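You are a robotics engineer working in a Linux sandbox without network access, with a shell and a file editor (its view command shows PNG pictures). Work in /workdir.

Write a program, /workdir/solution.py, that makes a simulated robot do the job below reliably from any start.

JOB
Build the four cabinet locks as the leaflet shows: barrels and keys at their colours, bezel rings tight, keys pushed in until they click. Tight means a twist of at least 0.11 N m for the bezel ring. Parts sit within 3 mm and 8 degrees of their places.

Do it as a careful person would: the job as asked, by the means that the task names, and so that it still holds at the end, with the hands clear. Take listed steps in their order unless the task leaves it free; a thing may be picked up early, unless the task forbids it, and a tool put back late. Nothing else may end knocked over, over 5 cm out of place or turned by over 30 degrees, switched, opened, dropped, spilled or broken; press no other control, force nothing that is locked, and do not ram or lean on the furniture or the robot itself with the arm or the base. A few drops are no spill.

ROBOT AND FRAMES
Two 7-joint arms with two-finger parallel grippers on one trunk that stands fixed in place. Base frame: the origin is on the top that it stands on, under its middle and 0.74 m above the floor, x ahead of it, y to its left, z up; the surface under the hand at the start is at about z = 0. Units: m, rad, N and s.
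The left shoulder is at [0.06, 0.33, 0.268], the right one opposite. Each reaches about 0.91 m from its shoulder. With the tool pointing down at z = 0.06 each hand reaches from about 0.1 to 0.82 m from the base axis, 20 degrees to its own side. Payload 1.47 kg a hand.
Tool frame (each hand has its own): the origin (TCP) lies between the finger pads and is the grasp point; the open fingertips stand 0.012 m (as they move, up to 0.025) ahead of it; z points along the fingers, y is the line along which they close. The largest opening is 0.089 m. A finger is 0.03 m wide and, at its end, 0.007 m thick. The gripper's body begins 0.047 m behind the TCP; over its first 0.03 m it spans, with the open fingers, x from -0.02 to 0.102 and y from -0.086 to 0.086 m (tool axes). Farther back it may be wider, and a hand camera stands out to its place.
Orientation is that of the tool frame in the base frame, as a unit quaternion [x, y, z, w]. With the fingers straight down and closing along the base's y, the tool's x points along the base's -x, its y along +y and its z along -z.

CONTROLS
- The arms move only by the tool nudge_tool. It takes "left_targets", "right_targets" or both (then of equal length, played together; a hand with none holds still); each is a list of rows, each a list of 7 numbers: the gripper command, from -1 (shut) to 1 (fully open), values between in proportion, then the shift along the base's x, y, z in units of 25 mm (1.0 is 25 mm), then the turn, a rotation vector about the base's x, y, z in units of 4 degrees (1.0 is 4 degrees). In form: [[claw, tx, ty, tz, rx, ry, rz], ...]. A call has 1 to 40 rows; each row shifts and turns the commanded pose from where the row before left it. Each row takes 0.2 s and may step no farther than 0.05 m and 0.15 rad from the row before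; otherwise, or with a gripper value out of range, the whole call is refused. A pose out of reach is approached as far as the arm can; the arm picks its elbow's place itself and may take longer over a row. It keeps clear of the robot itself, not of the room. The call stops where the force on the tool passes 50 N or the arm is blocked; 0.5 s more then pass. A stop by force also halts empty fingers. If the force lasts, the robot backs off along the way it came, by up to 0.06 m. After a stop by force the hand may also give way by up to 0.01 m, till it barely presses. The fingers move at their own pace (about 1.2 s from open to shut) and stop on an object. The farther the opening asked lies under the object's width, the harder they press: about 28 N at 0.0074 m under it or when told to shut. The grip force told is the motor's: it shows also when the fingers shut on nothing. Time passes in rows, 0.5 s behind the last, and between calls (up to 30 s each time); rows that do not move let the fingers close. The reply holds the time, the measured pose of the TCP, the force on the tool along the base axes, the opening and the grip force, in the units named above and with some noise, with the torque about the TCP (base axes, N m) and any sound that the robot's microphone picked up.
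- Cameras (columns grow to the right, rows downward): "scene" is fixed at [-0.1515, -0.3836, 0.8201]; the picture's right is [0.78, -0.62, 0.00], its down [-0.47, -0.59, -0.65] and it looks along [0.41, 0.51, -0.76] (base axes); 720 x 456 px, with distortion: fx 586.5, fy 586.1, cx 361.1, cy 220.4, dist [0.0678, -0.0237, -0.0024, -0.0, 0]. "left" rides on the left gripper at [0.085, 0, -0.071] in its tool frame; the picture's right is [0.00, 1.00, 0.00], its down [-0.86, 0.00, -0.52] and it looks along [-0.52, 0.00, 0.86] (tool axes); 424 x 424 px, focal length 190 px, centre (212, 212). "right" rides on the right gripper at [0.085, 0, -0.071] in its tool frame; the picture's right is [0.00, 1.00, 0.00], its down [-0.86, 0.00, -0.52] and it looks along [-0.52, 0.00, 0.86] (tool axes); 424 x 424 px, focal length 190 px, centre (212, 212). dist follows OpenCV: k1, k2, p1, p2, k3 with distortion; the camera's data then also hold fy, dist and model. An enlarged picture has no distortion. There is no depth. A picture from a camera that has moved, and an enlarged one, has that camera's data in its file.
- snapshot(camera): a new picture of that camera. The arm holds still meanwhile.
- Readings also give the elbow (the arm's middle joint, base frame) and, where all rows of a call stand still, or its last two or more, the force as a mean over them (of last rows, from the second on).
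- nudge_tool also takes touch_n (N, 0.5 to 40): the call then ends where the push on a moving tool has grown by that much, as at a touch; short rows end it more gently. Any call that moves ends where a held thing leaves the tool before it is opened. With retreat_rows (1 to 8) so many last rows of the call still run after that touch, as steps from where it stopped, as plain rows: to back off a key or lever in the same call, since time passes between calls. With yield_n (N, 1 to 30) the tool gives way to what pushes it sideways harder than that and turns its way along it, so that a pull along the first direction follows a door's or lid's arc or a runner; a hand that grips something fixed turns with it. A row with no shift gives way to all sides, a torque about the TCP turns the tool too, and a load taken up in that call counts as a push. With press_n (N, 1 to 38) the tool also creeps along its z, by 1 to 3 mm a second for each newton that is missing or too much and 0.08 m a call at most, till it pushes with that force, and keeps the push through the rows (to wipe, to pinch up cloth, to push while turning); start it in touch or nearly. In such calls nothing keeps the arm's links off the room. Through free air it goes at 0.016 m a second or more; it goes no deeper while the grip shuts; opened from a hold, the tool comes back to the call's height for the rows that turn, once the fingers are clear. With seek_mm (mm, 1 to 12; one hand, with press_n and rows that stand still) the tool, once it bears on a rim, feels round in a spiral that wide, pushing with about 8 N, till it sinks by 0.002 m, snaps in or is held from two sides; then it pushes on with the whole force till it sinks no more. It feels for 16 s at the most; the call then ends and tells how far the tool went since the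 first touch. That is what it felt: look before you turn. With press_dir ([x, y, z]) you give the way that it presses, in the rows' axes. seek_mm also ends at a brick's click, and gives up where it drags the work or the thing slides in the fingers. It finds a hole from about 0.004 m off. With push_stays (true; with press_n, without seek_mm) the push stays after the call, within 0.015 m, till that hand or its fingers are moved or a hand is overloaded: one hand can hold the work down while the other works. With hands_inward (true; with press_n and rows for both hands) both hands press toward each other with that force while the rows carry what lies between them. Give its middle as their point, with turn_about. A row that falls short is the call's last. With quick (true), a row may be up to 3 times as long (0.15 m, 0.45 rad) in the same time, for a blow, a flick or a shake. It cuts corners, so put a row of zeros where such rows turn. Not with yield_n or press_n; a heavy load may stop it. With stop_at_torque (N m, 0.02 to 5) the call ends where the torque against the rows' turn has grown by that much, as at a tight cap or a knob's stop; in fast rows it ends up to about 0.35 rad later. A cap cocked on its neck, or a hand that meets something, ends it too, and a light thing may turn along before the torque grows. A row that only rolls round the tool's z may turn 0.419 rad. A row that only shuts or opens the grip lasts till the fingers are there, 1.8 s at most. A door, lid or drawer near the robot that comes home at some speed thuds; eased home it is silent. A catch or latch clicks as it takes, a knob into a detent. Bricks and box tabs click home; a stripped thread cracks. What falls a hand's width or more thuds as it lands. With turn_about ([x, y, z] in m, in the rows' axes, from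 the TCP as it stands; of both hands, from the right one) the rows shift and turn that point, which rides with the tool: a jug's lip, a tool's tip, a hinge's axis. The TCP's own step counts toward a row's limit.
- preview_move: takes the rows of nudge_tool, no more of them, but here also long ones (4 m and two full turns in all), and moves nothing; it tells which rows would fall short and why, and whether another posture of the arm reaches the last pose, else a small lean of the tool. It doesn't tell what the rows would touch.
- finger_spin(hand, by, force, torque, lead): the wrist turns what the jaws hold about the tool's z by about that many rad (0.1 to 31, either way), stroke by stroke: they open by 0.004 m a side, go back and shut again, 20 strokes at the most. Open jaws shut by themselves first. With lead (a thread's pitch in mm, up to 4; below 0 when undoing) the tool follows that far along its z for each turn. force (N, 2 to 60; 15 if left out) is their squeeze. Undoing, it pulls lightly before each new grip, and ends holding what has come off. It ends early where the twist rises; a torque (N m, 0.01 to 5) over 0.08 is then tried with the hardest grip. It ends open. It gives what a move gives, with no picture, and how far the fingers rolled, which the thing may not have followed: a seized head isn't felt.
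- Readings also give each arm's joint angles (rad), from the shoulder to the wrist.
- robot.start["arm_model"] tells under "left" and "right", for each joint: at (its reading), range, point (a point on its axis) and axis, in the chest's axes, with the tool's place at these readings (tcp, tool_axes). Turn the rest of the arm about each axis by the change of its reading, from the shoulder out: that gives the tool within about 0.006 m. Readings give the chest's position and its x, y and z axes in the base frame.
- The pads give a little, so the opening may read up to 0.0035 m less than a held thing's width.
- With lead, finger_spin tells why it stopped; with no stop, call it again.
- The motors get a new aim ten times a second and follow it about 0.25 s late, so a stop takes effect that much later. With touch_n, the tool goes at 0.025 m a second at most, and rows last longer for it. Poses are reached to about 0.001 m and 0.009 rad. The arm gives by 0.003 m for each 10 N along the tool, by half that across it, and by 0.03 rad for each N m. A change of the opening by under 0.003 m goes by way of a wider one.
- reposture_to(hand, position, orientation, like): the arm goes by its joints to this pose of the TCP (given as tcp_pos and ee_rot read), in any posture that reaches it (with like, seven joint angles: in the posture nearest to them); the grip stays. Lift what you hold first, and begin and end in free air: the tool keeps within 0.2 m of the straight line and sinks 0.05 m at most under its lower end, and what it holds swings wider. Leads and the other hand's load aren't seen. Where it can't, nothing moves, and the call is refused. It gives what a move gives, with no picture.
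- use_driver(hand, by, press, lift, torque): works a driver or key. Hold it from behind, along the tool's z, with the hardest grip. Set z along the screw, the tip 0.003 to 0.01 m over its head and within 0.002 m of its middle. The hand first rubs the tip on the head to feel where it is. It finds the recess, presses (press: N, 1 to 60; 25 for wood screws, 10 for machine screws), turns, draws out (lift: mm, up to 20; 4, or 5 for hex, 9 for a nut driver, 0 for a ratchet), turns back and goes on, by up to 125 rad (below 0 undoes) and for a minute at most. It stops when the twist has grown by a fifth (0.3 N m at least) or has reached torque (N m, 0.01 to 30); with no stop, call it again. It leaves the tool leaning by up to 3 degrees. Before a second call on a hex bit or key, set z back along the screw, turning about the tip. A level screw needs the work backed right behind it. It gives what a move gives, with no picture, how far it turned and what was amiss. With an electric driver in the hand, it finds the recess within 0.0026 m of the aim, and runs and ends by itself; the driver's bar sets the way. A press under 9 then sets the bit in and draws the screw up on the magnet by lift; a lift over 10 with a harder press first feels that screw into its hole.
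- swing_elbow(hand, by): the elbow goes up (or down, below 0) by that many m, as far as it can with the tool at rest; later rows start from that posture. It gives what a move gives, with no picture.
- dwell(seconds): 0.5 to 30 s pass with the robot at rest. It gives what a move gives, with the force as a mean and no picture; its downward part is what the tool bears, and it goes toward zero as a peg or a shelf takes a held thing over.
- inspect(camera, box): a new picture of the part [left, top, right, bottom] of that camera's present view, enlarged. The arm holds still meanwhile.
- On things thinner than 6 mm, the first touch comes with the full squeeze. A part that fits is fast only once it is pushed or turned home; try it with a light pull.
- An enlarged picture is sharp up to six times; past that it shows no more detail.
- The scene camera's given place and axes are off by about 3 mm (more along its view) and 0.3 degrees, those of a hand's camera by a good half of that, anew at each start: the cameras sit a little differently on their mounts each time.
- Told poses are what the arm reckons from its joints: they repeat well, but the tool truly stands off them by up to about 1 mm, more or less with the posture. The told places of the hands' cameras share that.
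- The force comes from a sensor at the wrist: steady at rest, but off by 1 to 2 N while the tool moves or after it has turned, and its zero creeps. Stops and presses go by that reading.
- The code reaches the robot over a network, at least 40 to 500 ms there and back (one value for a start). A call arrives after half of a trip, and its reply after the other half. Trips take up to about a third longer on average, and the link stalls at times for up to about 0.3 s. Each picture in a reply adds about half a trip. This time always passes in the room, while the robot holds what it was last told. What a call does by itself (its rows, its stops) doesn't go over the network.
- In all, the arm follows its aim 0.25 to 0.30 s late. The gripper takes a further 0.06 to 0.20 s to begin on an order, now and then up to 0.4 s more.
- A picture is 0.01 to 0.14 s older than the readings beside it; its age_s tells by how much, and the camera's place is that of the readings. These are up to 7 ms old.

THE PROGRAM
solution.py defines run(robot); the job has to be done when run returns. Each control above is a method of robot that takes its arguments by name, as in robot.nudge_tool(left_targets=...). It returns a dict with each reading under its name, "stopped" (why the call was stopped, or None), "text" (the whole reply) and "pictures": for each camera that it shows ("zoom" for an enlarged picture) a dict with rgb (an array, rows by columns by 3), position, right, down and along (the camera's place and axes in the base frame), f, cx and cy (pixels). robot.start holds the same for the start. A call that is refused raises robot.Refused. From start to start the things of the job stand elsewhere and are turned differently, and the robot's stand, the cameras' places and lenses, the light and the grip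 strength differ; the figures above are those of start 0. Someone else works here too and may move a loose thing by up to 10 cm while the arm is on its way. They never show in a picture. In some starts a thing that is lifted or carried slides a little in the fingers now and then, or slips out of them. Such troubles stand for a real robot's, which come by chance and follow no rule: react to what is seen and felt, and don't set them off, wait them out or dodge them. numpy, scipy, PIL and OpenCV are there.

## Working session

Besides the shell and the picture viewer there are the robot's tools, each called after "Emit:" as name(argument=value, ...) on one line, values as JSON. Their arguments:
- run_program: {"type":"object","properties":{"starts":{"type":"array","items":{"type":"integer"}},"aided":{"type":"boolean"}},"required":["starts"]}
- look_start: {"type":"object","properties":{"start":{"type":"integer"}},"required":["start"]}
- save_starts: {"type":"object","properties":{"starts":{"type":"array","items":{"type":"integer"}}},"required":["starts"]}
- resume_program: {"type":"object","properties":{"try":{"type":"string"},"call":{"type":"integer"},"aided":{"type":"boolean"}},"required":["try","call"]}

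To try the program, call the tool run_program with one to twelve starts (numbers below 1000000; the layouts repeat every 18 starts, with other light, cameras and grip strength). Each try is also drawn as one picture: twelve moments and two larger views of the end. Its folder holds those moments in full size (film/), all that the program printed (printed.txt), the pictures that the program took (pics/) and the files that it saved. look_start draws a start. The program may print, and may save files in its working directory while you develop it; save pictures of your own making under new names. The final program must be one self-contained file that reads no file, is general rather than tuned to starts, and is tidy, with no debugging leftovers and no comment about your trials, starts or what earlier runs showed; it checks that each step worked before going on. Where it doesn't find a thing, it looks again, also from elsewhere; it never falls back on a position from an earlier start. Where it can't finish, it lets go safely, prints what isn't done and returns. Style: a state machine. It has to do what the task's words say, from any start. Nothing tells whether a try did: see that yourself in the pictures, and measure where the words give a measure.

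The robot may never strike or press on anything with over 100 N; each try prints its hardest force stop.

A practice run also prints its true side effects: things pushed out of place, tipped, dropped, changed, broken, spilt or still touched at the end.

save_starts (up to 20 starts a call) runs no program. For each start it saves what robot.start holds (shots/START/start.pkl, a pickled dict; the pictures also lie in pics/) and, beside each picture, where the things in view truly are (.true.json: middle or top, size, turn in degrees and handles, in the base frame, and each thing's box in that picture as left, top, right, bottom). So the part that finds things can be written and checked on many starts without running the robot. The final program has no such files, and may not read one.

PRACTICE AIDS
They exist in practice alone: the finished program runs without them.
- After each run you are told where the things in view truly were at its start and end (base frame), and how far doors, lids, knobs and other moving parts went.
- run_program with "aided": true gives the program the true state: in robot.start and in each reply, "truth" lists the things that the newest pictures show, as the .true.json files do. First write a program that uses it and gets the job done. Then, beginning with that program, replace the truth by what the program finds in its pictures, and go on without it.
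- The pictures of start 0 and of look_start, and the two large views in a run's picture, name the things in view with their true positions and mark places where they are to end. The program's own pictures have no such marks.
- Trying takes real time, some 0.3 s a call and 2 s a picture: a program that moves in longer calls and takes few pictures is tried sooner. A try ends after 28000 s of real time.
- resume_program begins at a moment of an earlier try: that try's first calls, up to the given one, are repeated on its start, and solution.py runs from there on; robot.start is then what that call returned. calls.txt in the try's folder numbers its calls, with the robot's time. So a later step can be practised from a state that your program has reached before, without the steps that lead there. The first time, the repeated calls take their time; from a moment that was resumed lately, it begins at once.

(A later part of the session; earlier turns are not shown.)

```bash
cd /workdir; cat src/40_arm.py src/50_room.py
```

```text
# ---------------------------------------------------------------------------- the arms

TIP = 0.025
FULL_OPENING, SLIM_OPENING = 0.089, 0.03
STRIDE, SHORT_STRIDE = 0.025, 0.004
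DOWN = np.diag([-1.0, 1.0, -1.0, 1.0])


class Mishap(Exception):
    """A step did not go as it should."""


class OutOfReach(Mishap):
    """No hand can get to where it is needed."""


def tool_turn(yaw, pitch=0.0):
    """The tool pointing down, turned by yaw, then leant so that pitch lowers its camera."""
    return turn(Z, yaw) @ turn(Y, -pitch) @ DOWN


def block(low, high, spacing):
    """Points on the surface of a box that is given in mm."""
    ticks = [np.linspace(a, b, int(np.ceil((b - a) / s)) + 1)
             for a, b, s in zip(low, high, np.broadcast_to(spacing, 3))]
    points = np.array(list(itertools.product(*ticks)))
    return points[((points == low) | (points == high)).any(1)] * MM


def box_planes(pose, low, high):
    normals = np.r_[pose[:3, :3].T, -pose[:3, :3].T]
    return np.c_[normals, np.r_[high, -np.array(low)] + normals @ at(pose)]


def finger_points(shut, opened):
    """Points around the room that the fingers sweep between two openings, in the tool frame."""
    inner, outer = shut / MM / 2, opened / MM / 2
    side = np.r_[block((-15, inner, -14), (15, outer + 6.5, 25), (3.75, 4, 6.5)),
                 block((-8, outer + 7, -20), (8, outer + 13, 17), (5.5, 6, 7.5))]
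    return np.r_[side, side * [1, -1, 1]]


def body_points(opened):
    """Points on the gripper's linkage, body and camera, in the tool frame."""
    half = opened / MM / 2
    side = np.r_[block((-14, half, -34), (14, half + 22, -20), 14),
                 block((-18, half + 20, -47), (18, half + 38, -34), 18),
                 block((-20, half + 30, -77), (20, min(half + 52, 88), -47), 15)]
    return np.r_[side, side * [1, -1, 1], block((-22, -50, -77), (22, 50, -47), 15),
                 block((-38, -52, -160), (38, 52, -77), 19), [[-0.055, 0, -0.077]],
                 block((30, -24, -102), (105, 24, -55), 15)]


class Arm:
    """One arm's kinematics and its shape as balls.  All methods work on stacks of postures."""

    def __init__(self, start, name):
        model = start["arm_model"][name]
        chest = shift(start["chest position"])
        self.zero, self.limits = np.array(model["at"]), np.array(model["range"])
        self.points, self.axes = carry(chest, np.array(model["point"])), unit(np.array(model["axis"]))
        self.tool = chest @ shift(model["tcp"])
        self.tool[:3, :3] = np.array(model["tool_axes"]).T
        self.shoulder = self.points[1]
        self.side = 1 if name == "left" else -1
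        out, down = self.side * self.axes, self.tool[:3, 2]
        elbow, wrist, upper = self.points[3], self.points[4], unit(self.points[2] - self.shoulder)
        fore = self.axes[4] * np.sign(self.axes[4] @ (wrist - elbow))
        balls = [(0, self.shoulder * [1, 1, s], radius)
                 for s, radius in ((0.22, 0.065), (0.3, 0.065), (0.46, 0.058), (0.64, 0.055), (0.82, 0.05), (1, 0.055))]
        balls += [(1, self.shoulder - 0.06 * out[1] + s * upper, 0.05) for s in (0, 0.07)]
        balls += [(2, self.shoulder + s * upper, 0.05) for s in (0.13, 0.19, 0.25)]
        self.trunk = len(balls)
        balls += [(3, elbow, 0.052), (3, elbow + 0.06 * out[3], 0.05),
                  (3, wrist - 0.3 * fore + 0.045 * out[3], 0.045)]
        balls += [(4, wrist - s * fore, 0.045) for s in (0.26, 0.2, 0.14)]
        balls += [(4, wrist - s * fore + 0.05 * out[5], 0.04) for s in (0.08, 0)]
        balls += [(5, wrist, 0.045)] + [(5, at(self.tool) - s * down, 0.043) for s in (0.27, 0.22, 0.18)]
        self.links, self.centres, self.radii = (np.array(column) for column in zip(*balls))

    def chain(self, postures):
        """How each link stands against the posture in which the model was given."""
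        total, frames = np.eye(4), []
        for point, axis, change in zip(self.points, self.axes, (postures - self.zero).T):
            cross = np.cross(np.eye(3), axis)
            joint = np.tile(np.eye(4), (len(postures), 1, 1))
            joint[:, :3, :3] += (np.multiply.outer(np.sin(change), cross)
                                 + np.multiply.outer(1 - np.cos(change), cross @ cross))
            joint[:, :3, 3] = point - joint[:, :3, :3] @ point
            total = total @ joint
            frames.append(total)
        return np.stack(frames, 1)

    def shape(self, postures):
        """The tool's poses and the centres of the arm's balls."""
        frames = self.chain(postures)
        links = frames[:, self.links]
        return frames[:, 6] @ self.tool, np.einsum("nbij,bj->nbi", links[..., :3, :3], self.centres) + at(links)

    def postures_for(self, poses, swing=0.0, flipped=False):
        """Like solve, from scratch, with the elbow swung so far and the wrist bent either way."""
        postures = np.tile([0, 0, swing, 2.3, 0, 0.8, 0], (len(poses), 1))
        bearing = np.radians(heading((at(poses) - 0.2 * poses[:, :3, 2] - self.shoulder).T))
        postures[:, 0] = bearing * self.axes[0, 2] - swing
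        left = self.shape(postures)[0][:, :3, :3].transpose(0, 2, 1) @ poses[:, :3, :3]
        roll = np.arctan2(left[:, 1, 0] - left[:, 0, 1], left[:, 0, 0] + left[:, 1, 1])
        postures[:, 6] = roll * np.sign(self.axes[6] @ self.tool[:3, 2])
        postures = self.solve(poses, postures)[0]
        if flipped:
            postures[:, 4:] = postures[:, 4:] * [1, -1, 1] + [np.pi, 0, np.pi]
        postures[:, 4:] = (postures[:, 4:] + np.pi) % (2 * np.pi) - np.pi
        return self.solve(poses, postures)

    def solve(self, poses, seeds):
        """Postures near the seeds that reach the poses, and which of them do."""
        postures, free = np.array(seeds, float), [0, 1, 3, 4, 5, 6]
        for _ in range(12):
            frames = self.chain(postures)
            tools = frames[:, 6] @ self.tool
            spin = Rotation.from_matrix(poses[:, :3, :3] @ tools[:, :3, :3].transpose(0, 2, 1))
            error = np.c_[at(poses) - at(tools), 0.3 * spin.as_rotvec()]
            if norm(error, axis=1).max() < 1e-4:
                break
            axes = np.einsum("njab,jb->nja", frames[..., :3, :3], self.axes)
            points = np.einsum("njab,jb->nja", frames[..., :3, :3], self.points) + at(frames)
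            rates = np.concatenate([np.cross(axes, at(tools)[:, None] - points), 0.3 * axes], 2)[:, free]
            step = np.linalg.solve(rates @ rates.transpose(0, 2, 1) + 2e-5 * np.eye(6),
                                   rates @ error[..., None])[..., 0]
            postures[:, free] += step / np.maximum(1, abs(step).max(1, keepdims=True) / 0.4)
        return postures, (norm(error, axis=1) < 5e-4) & (self.leeway(postures).min(1) > 0.04)

    def leeway(self, postures):
        """How far each joint is from its nearer stop; the wrist roll keeps a reserve."""
        room = np.minimum(postures - self.limits[:, 0], self.limits[:, 1] - postures)
        return room - [0, 0, 0, 0, 0, 0, 0.2]

    def strain(self, postures):
        """A cost for postures near a stop, with the wrist rolled far or the arm or wrist stretched."""
        near_stop = np.maximum(0, 1 - self.leeway(postures) / [0.3, 0.3, 0.3, 0.2, 0.3, 0.3, 0.9]).sum(1)
        stretched = np.maximum(0, 1.2 - postures[:, 3]) + 4 * np.maximum(0, 0.4 - abs(postures[:, 5]))
        return near_stop + stretched + 0.3 * abs(postures[:, 4]) + abs(postures[:, 2])


class Hand:
    """One hand of the robot: its latest readings, the pose it was sent to, and its moves."""

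    def __init__(self, robot, name):
        self.robot, self.name, self.arm = robot, name, Arm(robot.start, name)
        self.take(robot.start)
        self.aim, self.opening, self.home = self.pose, FULL_OPENING, (self.pose, self.posture)
        self.lens = robot.start["pictures"][name]
        self.mount, self.grey = inv(self.pose) @ camera_pose(self.lens), BENCH_GREY
        self.load, self.held, self.span, self.turn_score = None, np.eye(4), 0.0, 0.0
        aside = [0.27, 0.01, 0.1] if name == "left" else [0.25, -0.2, 0.08]
        self.rest_pose = shift(self.arm.shoulder + aside) @ tool_turn(150 * self.arm.side)
        self.rest, self.trail = self.arm.postures_for(self.rest_pose[None])[0][0], []

    def take(self, reply):
        self.pose = shift(reply[self.name + "_tcp_pos"])
        self.pose[:3, :3] = Rotation.from_quat(reply[self.name + "_ee_rot"]).as_matrix()
        self.posture = np.array(reply[self.name + "_joint angles"])
        self.force = np.array(reply[self.name + "_contact_force"])
        self.width = reply[self.name + "_grip_width"]
        self.stopped, self.text = reply.get("stopped"), reply.get("text", "")
        if "out of reach" in self.text and not self.stopped:
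            self.stopped = "the pose is out of its reach"
        if "left the tool" in (self.stopped or ""):
            self.span = np.inf
        return self.stopped

    def rows(self, start, target, stride):
        """The rows of a straight move; with shorter strides it also turns more slowly."""
        step = step_between(start, target)
        count = min(int(np.ceil(max(norm(step[:3]), 0.24 * norm(step[3:]), stride) / stride)), 40)
        row = np.r_[2 * self.opening / FULL_OPENING - 1, step[:3] / 0.025 / count, np.degrees(step[3:]) / 4 / count]
        return [row.tolist()] * count

    def can_follow(self, poses):
        """Asks the robot whether it can go on from the first of these poses, where it stands, through the others."""
        rows = sum(map(self.rows, poses, poses[1:], (STRIDE, SHORT_STRIDE)), [])
        return not rows or "fall short" not in self.robot.preview_move(**{self.name + "_targets": rows})["text"]

    def glide(self, target, stride=STRIDE, **options):
        """Moves straight to the target; gives the reason if the robot stopped short."""
        rows = self.rows(self.aim, target, stride)
        self.take(self.robot.nudge_tool(**{self.name + "_targets": rows}, **options))
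        way = unit(at(target) - at(self.aim))
        if self.stopped and "touch_n" in options:
            target = shift(way * (way @ (at(self.pose) - at(target)))) @ target
        elif self.stopped:
            target = self.pose
        self.aim = target
        return self.stopped

    def move(self, *targets):
        """Moves through free air from one target to the next, where it shows if a touch has shifted the hand."""
        for target in targets:
            if self.glide(target):
                raise Mishap(f"the {self.name} hand was stopped: {self.stopped}")
            drift = (at(self.pose) - at(target)) * [1, 1, 0]
            if norm(drift) > 1.5 * MM:
                self.aim = shift(drift) @ target

    def feel(self, target, force, stride=2 * MM):
        """Moves down to the target until it meets that force; gives how far above it it stopped."""
        self.glide(target, stride, touch_n=force)
        return self.pose[2, 3] - target[2, 3]

    def screw(self, turns, pitch, **options):
        """Spins what is between the fingers along its thread; gives whether the twist rose as asked."""
        self.take(self.robot.finger_spin(hand=self.name, by=2 * np.pi * turns,
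                                         lead=float(np.sign(turns)) * pitch / MM, **options))
        self.aim, self.opening = self.pose, self.width
        return "rose to the torque" in self.text

    def holds(self):
        return abs(self.width - self.span) < 3 * MM

    def check_load(self):
        if not self.holds():
            raise Mishap(f"the {self.load} is no longer in the fingers")

    def set_opening(self, opening):
        if opening != self.opening:
            self.opening = opening
            self.glide(self.aim)

    def reposture(self, pose, posture):
        self.take(self.robot.reposture_to(
            hand=self.name, position=at(pose).tolist(), like=posture.tolist(),
            orientation=Rotation.from_matrix(pose[:3, :3]).as_quat().tolist()))
        self.aim = self.pose if self.stopped else pose
        return self.stopped

    def photo(self, point, field):
        """An enlarged view of a square of that size around the point, taken once the arm has settled."""
        self.take(self.robot.dwell(seconds=0.5))
        local = carry(inv(self.pose @ self.mount), point)
        size = self.lens["rgb"].shape[0]
        half = int(np.clip(self.lens["f"] * field / 2 / local[2], size / 12, size / 2))
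        middle = np.array([self.lens["cx"], self.lens["cy"]]) + self.lens["f"] * local[:2] / local[2]
        u, v = np.clip(middle, half, size - half).astype(int).tolist()
        picture = self.robot.inspect(camera=self.name, box=[u - half, v - half, u + half, v + half])["pictures"]["zoom"]
        pads = [box_planes(self.pose @ turn(Z, side), [-0.016, self.width / 2, -0.05],
                           [0.016, self.width / 2 + 0.014, TIP + MM]) for side in (0, 180)]
        return View(picture["rgb"], self.pose @ self.mount, picture["f"],
                    (picture["cx"], picture["cy"]), pads if local[2] < 0.35 else (), self.grey, self)


def camera_pose(picture):
    pose = np.eye(4)
    pose[:3] = np.array([picture[key] for key in ("right", "down", "along", "position")]).T
    return pose


# ---------------------------------------------------------------------------- free room

MAP_CORNER, MAP_SIZE = np.array([-0.2, -0.8]), (1000, 1500)
MARGINS, OWN_GAP, SPARE = (1, 3, 6, 10, 50), 0.02, 0.005
HUB, BENCH_EDGE = np.array([0.3, 0.0, 0.0]), -0.03
LEAFLET_WIDTH, LEAFLET_DEPTH, LEAFLET_HEIGHT = 0.42, 0.19, 0.266
MAST_BAR = box_planes(np.eye(4), [-0.11, -0.026, 0.09], [0.072, 0.026, 0.12])
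MAST_BALLS = np.array([[0, 0, 0.03, 0.025], [0, 0, 0.07, 0.025]]
                      + [[-0.19 * (z - 0.115), 0, z, 0.035] for z in np.arange(0.13, 0.8, 0.05)])


def leaflet_planes(pose, width=LEAFLET_WIDTH):
    """The wedge that the leaflet's stand takes up behind the middle of its foot."""
    face = pose[:3, :3] @ unit(np.array([-LEAFLET_HEIGHT, 0, LEAFLET_DEPTH]))
    return np.r_[box_planes(pose, [0, -width / 2, -1], [LEAFLET_DEPTH, width / 2, LEAFLET_HEIGHT]),
                 [np.r_[face, face @ at(pose) + 4 * MM]]]


def cells(points):
    return np.clip(((points[..., :2] - MAP_CORNER) / MM + 0.5).astype(np.int32), 0, np.array(MAP_SIZE) - 1)


def stamp(heights, points):
    """Raises the map under a convex piece to the height of its top."""
    hull = cv2.convexHull(np.int32(cells(points)))[:, 0]
    (x0, y0), (x1, y1) = hull.min(0), hull.max(0) + 1
    patch = np.zeros((x1 - x0, y1 - y0), np.float32)
    cv2.fillConvexPoly(patch, np.int32(hull - [x0, y0])[:, ::-1].copy(), float(points[:, 2].max()))
    heights[x0:x1, y0:y1] = np.maximum(heights[x0:x1, y0:y1], patch)


def height_at(heights, points):
    index = cells(points)
    return heights[index[..., 0], index[..., 1]]


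def ball_gaps(points, centres, radii):
    """For each point of each stack, the distance to the nearest ball."""
    points, centres, radii = (a.astype(np.float32) for a in (points, centres, radii))
    squares = ((points ** 2).sum(-1)[..., None] + (centres ** 2).sum(-1)[..., None, :]
               - 2 * points @ np.swapaxes(centres, -1, -2))
    return (np.sqrt(np.maximum(squares, 0)) - radii).min(-1)


class Room:
    """What the arms must keep clear of, and the choice of postures and ways that do."""

    def __init__(self, hands):
        self.hands = hands
        self.floor = np.zeros(MAP_SIZE, np.float32)
        stamp(self.floor, raised(circle(0.046), 0.09))
        self.floor[:cells(BENCH_EDGE * X)[0]] += 0.045
        for hand in hands:
            stamp(self.floor, raised(circle(0.07) + hand.arm.shoulder[:2], 0.045))
        self.walls = [np.array([[0, -1, 0, -0.49]]), np.array([[-1, 0, 0, -0.68]])]
        self.leaflet = leaflet_planes(shift(0.39 * X), 2)
        self.furnish([])

    def furnish(self, pieces):
        """Maps the heights of the floor and these pieces, widened by each of the margins."""
        heights = self.floor.copy()
        for points in pieces:
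            stamp(heights, points)
        self.heights = []
        for growth in np.diff((0,) + MARGINS):
            form = cv2.MORPH_ELLIPSE if growth < 10 else cv2.MORPH_RECT
            heights = cv2.dilate(heights, cv2.getStructuringElement(form, (2 * growth + 1,) * 2))
            self.heights.append(heights)

    def headroom(self, tools, points, margin, lowest=0.0):
        """How high the lowest of the tool's points is over the map, for each pose."""
        spots = carry(tools, points)
        return (spots[..., 2] - np.maximum(lowest, height_at(self.heights[MARGINS.index(margin)], spots))).min(1)

    def crowding(self, tools, fingers, body):
        """A cost for tool poses close to things on the bench; infinite where they would touch."""
        cost = np.where(self.headroom(tools, fingers, 1) > MM, 0, np.inf)
        free = np.isfinite(cost)
        if free.any():
            tools = tools[free]
            over = self.headroom(tools, body, 10)
            cost[free] += (2 * (self.headroom(tools, fingers, 3) < MM) + (self.headroom(tools, fingers, 6) < MM)
                           + np.where(over > 3 * MM, np.maximum(0, 1.5 - over / 0.01), np.inf))
        return cost

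    def off_columns(self, tools, points):
        """At which poses the tool's points keep as far from the arms' own columns as the robot wants."""
        centres, radii = (np.concatenate([getattr(hand.arm, name)[:2] for hand in self.hands])
                          for name in ("centres", "radii"))
        return ball_gaps(carry(tools, points), centres, radii).min(1) > OWN_GAP + MM

    def other(self, hand):
        return next(h for h in self.hands if h is not hand)

    def gaps(self, hand, postures, points, other_posture, spare=0.0):
        """How much more than needed the arm and the tool's points keep from all that stands up.

        spare is needed in addition from the robot itself and from the leaflet.
        """
        arm, other = hand.arm, self.other(hand).arm
        tools, balls = arm.shape(postures)
        spots = carry(tools, points)
        other_tool, other_balls = (a[0] for a in other.shape(other_posture[None]))
        other_hand = carry(other_tool, np.array([[0, 0, -0.09], [0.07, 0, -0.08], [0, 0, -0.02]]))
        centres = np.r_[MAST_BALLS[:, :3], other_balls, other_hand]
        radii = np.r_[MAST_BALLS[:, 3], other.radii, 0.09, 0.05, 0.07]
        moving = np.concatenate([spots, balls[:, 6:]], 1)
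        sizes = np.r_[np.zeros(len(points)), arm.radii[6:] + 0.008]
        gaps = ball_gaps(moving, centres, radii) - np.where(sizes, 0.032, 0.02) - spare
        solids = [(MAST_BAR, 0.009 + spare), (self.leaflet, np.minimum(0.3 * moving[..., 2] - 4 * MM, 0.015) + spare)]
        for planes, margin in solids + [(wall, 0.02) for wall in self.walls]:
            gaps = np.minimum(gaps, (moving @ planes[:, :3].T - planes[:, 3]).max(-1) - margin)
        own = ball_gaps(np.concatenate([spots, balls[:, -4:]], 1), balls[:, :arm.trunk], arm.radii[:arm.trunk])
        own -= np.r_[np.zeros(len(points)), arm.radii[-4:]] + OWN_GAP + spare
        limbs = balls[:, arm.trunk:]
        low = limbs[..., 2] - arm.radii[arm.trunk:] - height_at(self.heights[-1], limbs) - 0.01
        return np.c_[gaps - sizes, own, low].min(1)

    def cramped(self, hand, posture):
        return self.gaps(hand, posture[None], tool_points(hand), self.other(hand).posture, 3 * SPARE)[0] < 0

    def follow(self, hand, chains, points, branch):
        """For chains of poses that the arm can pass: their numbers, first postures and costs."""
        entries, good = hand.arm.postures_for(chains[:, 0], *branch)
        postures, costs = entries.copy(), np.zeros(len(chains))
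        for link in range(chains.shape[1]):
            index = np.flatnonzero(good)
            if len(index):
                after, reached = hand.arm.solve(chains[index, link], postures[index])
                gaps = self.gaps(hand, after, points, self.other(hand).rest, 0 if link else SPARE)
                good[index] = reached & (gaps > 0) & (abs(after - postures[index]).max(1) < 0.8)
                costs[index] += (hand.arm.strain(after) + np.maximum(0, 1 - gaps / 0.03)) / chains.shape[1]
                postures[index] = after
        costs += abs(entries - hand.posture) @ [0.2, 0.2, 0.2, 0.2, 0.2, 0.2, 0.1]
        return zip(np.flatnonzero(good), entries[good], costs[good])

    def options(self, hands, chains, costs, points, shelf=100):
        """Yields (hand, chain number, first posture) for chains of poses, good ones first."""
        order = np.argsort(costs, kind="stable")[:np.isfinite(costs).sum()]
        for branches in (((0, False), (0, True)), ((-0.6, False), (0.6, False))):
            for first in range(0, len(order), shelf):
                index = order[first:first + shelf]
                found = [(cost + costs[index[i]], hand, index[i], entry)
                         for hand, branch in itertools.product(hands, branches)
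                         for i, entry, cost in self.follow(hand, chains[index], points, branch)]
                for option in sorted(found, key=lambda option: option[0]):
                    yield option[1:]

    def passable(self, hand, first, last, points):
        """Whether the arm can go from one posture to the other, all joints at once."""
        postures = np.linspace(first, last, int(abs(last - first).max() / 0.03) + 4)
        gaps = np.minimum(self.gaps(hand, postures, points, self.other(hand).posture, SPARE),
                          self.headroom(hand.arm.shape(postures)[0], points, 10, 0.04) - 0.015)
        gained = np.minimum(np.maximum.accumulate(gaps), np.maximum.accumulate(gaps[::-1])[::-1])
        return (gaps > np.minimum(0, gained - 2 * MM)).all()

    def route(self, hand, pose, posture):
        """Stops (pose, posture) on a free way to the pose: straight, else higher up; or None."""
        points = tool_points(hand)
        middle = np.array([shift(HUB + [-0.03, 0.1 * hand.arm.side, 0.3]) @ tool_turn(140 * hand.arm.side)])
        middle = (middle[0], hand.arm.postures_for(middle)[0][0])

        def stop_over(low_pose, low_posture, lift):
            high = shift(lift * Z + 0.3 * lift * unit((HUB - at(low_pose)) * [1, 1, 0])) @ low_pose
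            postures, good = hand.arm.solve(high[None], low_posture[None])
            good &= self.gaps(hand, postures, points, self.other(hand).posture, 2 * SPARE) > 0
            return [(high, postures[0])] if lift and good[0] else []

        lifts, cramped, known = (0, 0.04, 0.1, 0.2), self.cramped(hand, posture), {}
        leave = {lift: stop_over(hand.pose, hand.posture, lift) for lift in lifts}
        arrive = {lift: stop_over(pose, posture, lift) for lift in lifts}
        pairs = sorted(itertools.product(lifts, lifts), key=lambda pair: sum(pair) + (cramped and not arrive[pair[1]]))
        for between, (up, down) in itertools.product(([], [middle]), pairs):
            stops = leave[up] + between + arrive[down] + [(pose, posture)]
            for first, last in zip([hand.posture] + [stop[1] for stop in stops], [stop[1] for stop in stops]):
                leg = first.tobytes() + last.tobytes()
                if leg not in known:
                    known[leg] = self.passable(hand, first, last, points)
                if not known[leg]:
                    break
            else:
                return stops
        return None

    def hop(self, hand, pose, posture, splits=2):
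        """One leg of a route, done in thirds if the robot refuses it whole; gives whether it got there.

        A cramped pose is entered in a straight line: by its joints the robot might choose another posture.
        """
        start, step = (hand.aim, hand.posture), step_between(hand.aim, pose)
        try:
            if norm(step) < 0.21 and abs(posture - hand.posture).max() < 0.8 and self.cramped(hand, posture):
                if not hand.can_follow([hand.aim, pose]):
                    return False
                hand.move(pose)
            elif hand.reposture(pose, posture):
                raise Mishap(f"the {hand.name} arm was stopped: {hand.stopped}")
        except hand.robot.Refused:
            thirds = np.linspace(hand.posture, posture, 4)[1:3]
            stops = [*zip(hand.arm.shape(thirds)[0], thirds), (pose, posture)]
            return splits > 0 and all(self.hop(hand, *stop, splits - 1) for stop in stops)
        hand.trail.append(start)
        return True

    def travel(self, hand, pose, posture):
        """Takes the hand to the pose; False where there is no way or the robot refuses it."""
        stops = self.route(hand, pose, posture)
        return stops is not None and all(self.hop(hand, *stop) for stop in stops)

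    def park(self, hand):
        """Takes the arm to its rest, if need be back along the way it came."""
        for stop in hand.trail[:-12:-1] + [(hand.rest_pose, hand.rest)]:
            if abs(hand.posture - hand.rest).max() < 0.15 or self.travel(hand, hand.rest_pose, hand.rest):
                return
            self.travel(hand, *stop)

    def reach(self, options, chains, tries=25):
        """Goes to the start of the first option that works; gives (hand, index) or None."""
        in_vain = []
        fresh = ((hand, index, posture) for hand, index, posture in options
                 if not any(hand is other and abs(posture - failed).max() < 0.2 for other, failed in in_vain))
        for hand, index, posture in itertools.islice(fresh, tries):
            self.park(self.other(hand))
            if self.travel(hand, chains[index, 0], posture) and hand.can_follow(chains[index]):
                return hand, index
            in_vain.append((hand, posture))
        return None


def tool_points(hand, opening=None):
    """Points on the hand and on what it holds, in the tool frame."""
    opening = hand.width if opening is None else opening
    load = [carry(hand.held, piece)[::3] for piece in hand.load.kind.pieces] if hand.load else []
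    return np.concatenate([finger_points(opening, opening)[::4], body_points(opening)] + load)
```

```bash
cd /workdir; cat src/60_bench.py src/70_parts.py
```

```text
# ---------------------------------------------------------------------------- the fixed things

COLOURS = ("red", "yellow", "green", "blue")
BOARD_HEIGHT = 0.008


def blobs(view, colour, height):
    """The outlines of the picture's patches of that colour, laid on a level plane."""
    mask = cv2.morphologyEx(view.tint(colour).astype(np.uint8), cv2.MORPH_OPEN, np.ones((3, 3), np.uint8))
    contours = cv2.findContours(mask, cv2.RETR_EXTERNAL, cv2.CHAIN_APPROX_NONE)[0]
    return [view.on_level(contour[:, 0], height)[:, :2].astype(np.float32) for contour in contours]


def find_fixture(views):
    """The fixture's pose, tried from every patch of colour that has a colour mark's size."""
    best, best_score = None, 80
    firmness, reaches = doubt((9, 9, 2), (0.2, 0.2, 4)), (7, 5, 3, 2, 1.5)
    for view, colour in itertools.product(views, COLOURS):
        for blob in blobs(view, colour, PATCH[2]):
            middle, sides, degrees = cv2.minAreaRect(blob / MM)
            if abs(min(sides) - 15.5) > 3 or abs(max(sides) - 25.5) > 3:
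                continue
            for flip, y in itertools.product((0, 180), NEST_ROW):
                pose = (shift(np.r_[middle, 0] * MM) @ turn(Z, degrees + flip + 90 * (sides[0] > sides[1]))
                        @ shift([-PATCH[0], -y * MM, 0]))
                pose = fit(view, FIXTURE, pose, firmness, reaches)
                if support(view, FIXTURE, pose) < 0.5:
                    continue
                score = sum((support(other, FIXTURE, fit(other, FIXTURE, pose, firmness, reaches)) - 0.45)
                            * other.edges(FIXTURE, pose)[3].sum() for other in views)
                if score > best_score:
                    best, best_score = levelled(pose), score
    return best


def levelled(pose):
    return shift(at(pose) * [1, 1, 0]) @ turn(Z, heading(pose[:3, 0]))


def mark_colours(views, fixture):
    """The colour of the mark at each nest, or None unless all four show."""
    shares = np.zeros((4, 4))
    for view, (n, y), (c, colour) in itertools.product(views, enumerate(NEST_ROW), enumerate(COLOURS)):
        points = carry(fixture, PATCH + block((-5, y - 10, 0), (5, y + 10, 0.1), 2.5))
        if view.shows(points).all():
            shares[n, c] = max(shares[n, c], sample(view.tint(colour), view.project(points)).mean())
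    order = max(itertools.permutations(range(4)), key=lambda order: shares[range(4), order].sum())
    return [COLOURS[c] for c in order] if np.sort(shares[range(4), order])[1] > 0.3 else None


def find_leaflet(views):
    """The pose of the middle of the leaflet's foot, x pointing behind it, from its rim,
    which is brighter and less blue than the bench."""
    slope = unit(np.array([LEAFLET_DEPTH, 0, LEAFLET_HEIGHT]))
    rim = [(y * Y, slope) for y in np.linspace(-0.19, 0.19, 16)]
    rim += [(side * LEAFLET_WIDTH / 2 * Y + s * slope, -side * Y)
            for side in (-1, 1) for s in np.linspace(0.02, 0.1, 5)]
    rim, inward = (np.array(column) for column in zip(*rim))
    papers = [np.dstack([view.logs.min(2), 2 * (view.logs[..., 0] - view.logs[..., 2])]) for view in views]

    def contrast(places, step):
        poses = np.array([shift([x, y, 0]) @ turn(Z, yaw) for x, y, yaw in places])
        sides = [carry(poses, rim + step * inward), carry(poses, rim - step * inward)]
        total, count = 0, 0
        for view, paper in zip(views, papers):
            shown = view.shows(sides[0]) & view.shows(sides[1])
            inside, outside = (sample(paper, view.project(points)) for points in sides)
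            total, count = total + shown * np.clip((inside - outside).min(-1), -0.05, 0.25), count + shown
        return (total / np.maximum(count, 1)).mean(1)

    places = np.array(list(itertools.product(np.arange(0.3, 0.68, 0.015), np.arange(-0.4, 0.4, 0.02), range(-24, 25, 4))))
    place = places[contrast(places, 0.012).argmax()]
    for step in (0.006, 0.003):
        places = place + np.array(list(itertools.product(range(-4, 5), repeat=3))) * step * [0.5, 0.8, 150]
        scores = contrast(places, step)
        place = places[scores > scores.max() - 0.003].mean(0)
    return shift([place[0], place[1], 0]) @ turn(Z, place[2]) if scores.max() > 0.06 else None


def find_boards(views):
    """The corner points of the wooden boards."""
    wood = np.zeros(MAP_SIZE, np.float32)
    for view in views:
        for blob in blobs(view, "wood", BOARD_HEIGHT):
            if cv2.contourArea(blob / MM) > 900 and blob[:, 0].min() > 0.02:
                stamp(wood, raised(blob, 1))
    contours = cv2.findContours(wood.astype(np.uint8), cv2.RETR_EXTERNAL, cv2.CHAIN_APPROX_SIMPLE)[0]
    return [raised(cv2.boxPoints(cv2.minAreaRect(contour))[:, ::-1] * MM + MAP_CORNER, BOARD_HEIGHT)
            for contour in contours]


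def calibrate(views, fixture):
    """How a camera truly sits against its told pose, from views of the fixture; also its pose."""
    told, skew, guess = [view.camera for view in views], np.eye(4), fixture
    firm_fixture, firm_skew = doubt((9, 9, 0.05), (0.1, 0.1, 2)), doubt((2, 2, 3), (0.25, 0.25, 0.25))
    for view in views:
        apparent = slide(view.coarse(at(fixture), 0.7 * MM), FIXTURE, fixture, 0.012)
        view.camera = shift(at(fixture) - at(apparent)) @ view.camera
    for reach in (2.5, 2, 1.5, 1, 0.8, 0.8):
        matrix, vector = np.zeros((12, 12)), np.zeros(12)
        matrix[:6, :6], vector[:6] = firm_fixture, firm_fixture @ step_between(fixture, guess)
        matrix[6:, 6:] = firm_skew
        for view, camera in zip(views, told):
            axes, lever = camera[:3, :3], np.cross(np.eye(3), at(fixture) - at(camera))
            effect = np.c_[np.eye(6), np.block([[-axes, lever @ axes], [np.zeros((3, 3)), -axes]])]
            stiffness, force = pull(view, FIXTURE, fixture, reach * MM)
            present = effect[:, 6:] @ step_between(np.eye(4), inv(camera) @ view.camera)
            matrix += effect.T @ stiffness @ effect
            vector += effect.T @ (force + stiffness @ present)
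        solution = np.linalg.solve(matrix, vector)
        fixture, skew = nudged(fixture, solution[:6]), nudged(np.eye(4), solution[6:])
        for view, camera in zip(views, told):
            view.camera = camera @ skew
    return skew, fixture


# ---------------------------------------------------------------------------- the parts

def leaning(*leans, spin=0):
    """A part's orientations when it leans that far, to every side."""
    return [turn(Z, way) @ turn(Y, lean) @ turn(Z, spin) for lean in leans
            for way in np.linspace(0, 360, int(1 + 27 * np.sin(np.radians(lean))), endpoint=False)]


UPRIGHT, SPINS = leaning(0), [turn(Z, spin) for spin in range(-90, 90, 15)]


class Kind:
    """A sort of part.

    rests: the orientations in which it may lie: upright, those that are common besides, and rare ones;
    ends: its foot and top along z, in mm; paint: points of its coloured piece;
    usual: how much of its outline normally shows; sure: the score above which it is beyond doubt.
    """

    def __init__(self, name, shape, ends, usual, sure=1.0, rests=(UPRIGHT,), paint=None):
        self.name, self.shape, self.usual, self.sure, self.rests, self.paint = name, shape, usual, sure, rests, paint
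        self.foot, self.top = np.array(ends) * MM
        self.lift = min(self.top - self.foot, 0.03)
        self.pieces = shape.pieces()
        self.points = np.concatenate(self.pieces)

    def depth(self, pose):
        """How far the part reaches below its origin when it is turned like that."""
        return -min((self.points @ pose[2, :3]).min(), self.foot * pose[2, 2])


HOUSINGS = Kind("housing", HOUSING, (-17.5, 17.8), 130, 0.64,
                [UPRIGHT, leaning(20, 73, 100, 180), leaning(45, 60, 87, 114, 128, 143, 160)])
BARRELS = Kind("barrel", BARREL, (-17, 17), 95, 0.6,
               [UPRIGHT, leaning(68, 88, 108), leaning(20, 45, 128)], np.concatenate(BARREL.pieces()[2:]))
RINGS = Kind("bezel ring", RING, (-6.5, 6.5), 135, 0.76,
             [UPRIGHT, leaning(20, 90, 160, 180), leaning(40, 70, 110, 140)])
KEYS = Kind("key", KEY, (-40, 11), 100, 0.54,
            [SPINS, leaning(92) + leaning(92, spin=90),
             leaning(20, 45, 70, 108, spin=90) + leaning(92, spin=60) + leaning(92, spin=120)
             + [spun @ turn(Y, 180) for spun in SPINS]], BOW.pieces()[0])
CUPS = Kind("cup", CUP, (-7, 7), 70)
HOLDERS = Kind("key holder", HOLDER, (-40, -17), 1)
NESTS = Kind("nest", NEST, (-12, 0), 100)
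SEATED_HOUSINGS = Kind("housing", SEATED_HOUSING, (-17.5, 17.8), 150)
SEATED_BARRELS = Kind("barrel", SEATED_BARREL, (-17, 17), 150, paint=BARRELS.paint)
SEATED_KEYS = Kind("key", BOW, (-40, 11), 50, rests=[SPINS], paint=KEYS.paint)
SORTS = [(HOUSINGS, None), (RINGS, None)] + list(itertools.product((BARRELS, KEYS), COLOURS))


class Part:
    def __init__(self, kind, colour, pose, score=0.0):
        self.kind, self.colour, self.pose, self.score = kind, colour, pose, score

    @property
    def sort(self):
        return self.kind, self.colour

    def pieces(self):
        return [carry(self.pose, piece) for piece in self.kind.pieces]

    def level(self):
        """The height of its lowest point."""
        return self.pose[2, 3] - self.kind.depth(self.pose)

    def among(self, others):
        """Whether it takes up the same place as one of the others."""
        return any(norm((at(self.pose) - at(other.pose))[:2]) < 0.013 for other in others)

    def __str__(self):
        return f"{self.colour} {self.kind.name}" if self.colour else self.kind.name


def likeliest(parts):
    return sorted(parts, key=lambda part: -part.score - 0.04 * (tilt(part.pose) < 6))


def likeness(view, kind, colour, pose):
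    """0..1 for how well the picture's colours and shades suit the part at that pose."""
    if colour:
        inside = silhouette(view.project(carry(pose, kind.paint)), view.size[::-1])
        near, far = (cv2.dilate(inside, np.ones((3, 3), np.uint8), iterations=int(r / view.grain(at(pose))) + 1)
                     for r in (0.8 * MM, 3 * MM))
        tint, around = view.tint(colour), far - near
        filled, spilt = ((tint * zone).sum() / (zone.sum() + 1) for zone in (inside, around))
        return float(np.clip(2.5 * filled - 0.2, 0, 1) * np.clip(1.25 - spilt, 0.3, 1))
    slant = angle(pose[:3, 2], view.eye - at(pose))
    if kind is HOUSINGS and 55 < slant < 140 and view.grain(at(pose)) < 0.25 * MM:
        return min(1.0, 0.45 + 1.5 * support(view, THREAD, pose))
    if kind in (RINGS, NESTS) or slant > 55:
        return 1.0
    hole, rim, near = (np.median(view.tones(carry(pose, raised(circle(r * MM), kind.top))).mean(1))
                       for r in (5.6, 9.1, 24))
    if kind is CUPS:
        return float(np.clip(1 + 5 * (near - rim), 0, 1))
    bore = np.clip(4 * (rim - hole) - 0.2, 0, 1)
    return float(bore * np.clip(1.6 + 4 * (rim - near), 0.4, 1) if tilt(pose) < 30 else max(bore, 0.6))


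def change(view, earlier, point):
    """0..1 for how unlike the bench around a point looks to how any of the earlier views shows it."""
    patch = grid(point, 0.022, MM)
    return 1 - max((cv2.matchTemplate(other.tones(patch), view.tones(patch[7:-7, 7:-7]), cv2.TM_CCOEFF_NORMED).max()
                    for other in earlier if other.shows(point, 25)), default=1)


class Finder:
    """Finds parts in views of one spot.  Edges of the known (shape, pose) pairs count for little."""

    REACH = 0.024

    def __init__(self, views, room=None, known=()):
        self.views, self.room = views, room
        self.explained = [np.concatenate([np.zeros((0, 4))] + [np.hstack(view.edges(shape, pose)[1:3])
                                                               for shape, pose in known]) for view in views]

    def rate(self, kind, colour, poses):
        """The part that the views show at these poses, with a score (0..1) for how well they bear it out."""
        scores = [support(view, kind.shape, pose, explained) * likeness(view, kind, colour, pose)
                  * min(1, 0.4 + 0.6 * view.edges(kind.shape, pose)[3].sum() / kind.usual)
                  for view, pose, explained in zip(self.views, poses, self.explained)]
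        return Part(kind, colour, np.mean(poses, axis=0), (np.mean(scores) + min(scores)) / 2)

    def refine(self, kind, colour, pose):
        """Fits a rough pose to the views; gives the part."""
        firmness, small = doubt((6, 6, 4), (10, 10, 10)), [view.coarse(at(pose)) for view in self.views]
        poses = fit_together(small, kind.shape, pose, firmness, (2.2, 1.8, 1.4, 1.2), [pose] * len(small))
        if small != self.views:
            poses = fit_together(self.views, kind.shape, pose, firmness, (1.2, 0.9, 0.7, 0.5, 0.5), poses)
        return self.rate(kind, colour, poses)

    def locate(self, kind, colour, place):
        """The part that should stand at about this place, as the views show it."""
        small, eyes, found = [view.coarse(at(place)) for view in self.views], [view.eye for view in self.views], []
        for pose in place @ np.array(kind.rests[0]):
            spots = [at(slide(view, kind.shape, pose, 0.018, colour, kind.paint)) for view in small]
            found.append(self.refine(kind, colour, moved_to(pose, crossing(eyes, spots))))
        return likeliest(found)[0]

    def resting_spots(self, point, step):
        """A grid around the point on the floor; with several views, at every level of what stands there."""
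        ground = grid(point * [1, 1, 0], self.REACH, step)
        floor, top = height_at(self.room.floor, ground)[..., None], height_at(self.room.heights[0], ground).max()
        if len(self.views) == 1:
            return ground + np.minimum(floor, 0.01) * Z
        levels = np.arange(floor.min() - 2 * MM, min(top, 0.052) + 2.5 * MM, MM)
        return np.concatenate([ground + level * Z for level in levels])

    def guesses(self, kind, colour, rests, point, count):
        """The rough poses near a point, turned about like one of the rests, that suit the views best."""
        small = [view.coarse(point) for view in self.views]
        grain = small[0].grain(point)
        if colour and small[0].tint_around(colour, small[0].project(point), int((self.REACH + 0.02) / grain)).sum() < 15:
            return []
        spots = self.resting_spots(point, grain)
        middle, lift = spots.mean((0, 1)), kind.depth(rests[0]) * Z
        shifts = [np.float32(view.project(spots + lift) - view.project(middle + lift)) for view in small]
        span = min(int(abs(np.array(shifts)).max()) + 1, PAD)

        def placed(rest):
            pose = moved_to(rest, middle + kind.depth(rest) * Z)
            scores = sum(sample(agreement(view, kind.shape, pose, span, colour, kind.paint), pixels + span)
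                         for view, pixels in zip(small, shifts)) / len(small)
            return Part(kind, colour, shift(spots.reshape(-1, 3)[scores.argmax()] - middle) @ pose, scores.max())

        found = likeliest(map(placed, rests))
        if len(rests) > 20:
            sways = [np.eye(4)] + [turn(axis, 5) for axis in raised(circle(1)[::8], 0)]
            found = likeliest(likeliest(placed(part.pose @ sway) for sway in sways)[0] for part in found[:3 * count])
        return [part.pose for part in found[:count] if part.score > 0.2]

    def candidates(self, sorts, point, group, count=1):
        """Parts that may be near the point, so many of each sort, lying as in that group of rests."""
        return [self.refine(kind, colour, pose) for kind, colour in sorts
                for pose in self.guesses(kind, colour, kind.rests[group], point, count)]

    def busy_spots(self):
        """Where a view from above has unexplained edges on the bench that run in several directions."""
        view, room = self.views[0], self.room
        du, dv = view.slopes
        ground = view.on_level(np.indices(view.size).T.reshape(-1, 2), 0.015)
        free = height_at(room.floor, ground) < 0.04
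        for screen in [room.leaflet, MAST_BAR] + room.walls:
            free &= ~behind(ground, view.eye, screen)
        free = free.reshape(du.shape[:2]).astype(np.uint8)
        free[tuple(np.round(self.explained[0][:, 1::-1]).astype(int).T)] = 0
        power = (du * du + dv * dv) @ THIRDS
        weight = cv2.erode(free, np.ones((5, 5), np.uint8)) * (power > view.faint ** 2) / (power + 2 * view.faint ** 2)
        uu, uv, vv = (cv2.GaussianBlur(weight * (product @ THIRDS), (0, 0), 10) for product in (du * du, du * dv, dv * dv))
        busy = uu + vv - np.hypot(uu - vv, 2 * uv)
        spots = []
        while busy.max() > 0.13:
            u, v = cv2.minMaxLoc(busy)[3]
            spots.append(ground[v * view.size[0] + u])
            cv2.rectangle(busy, (u - 30, v - 30), (u + 30, v + 30), 0, -1)
        return spots
```

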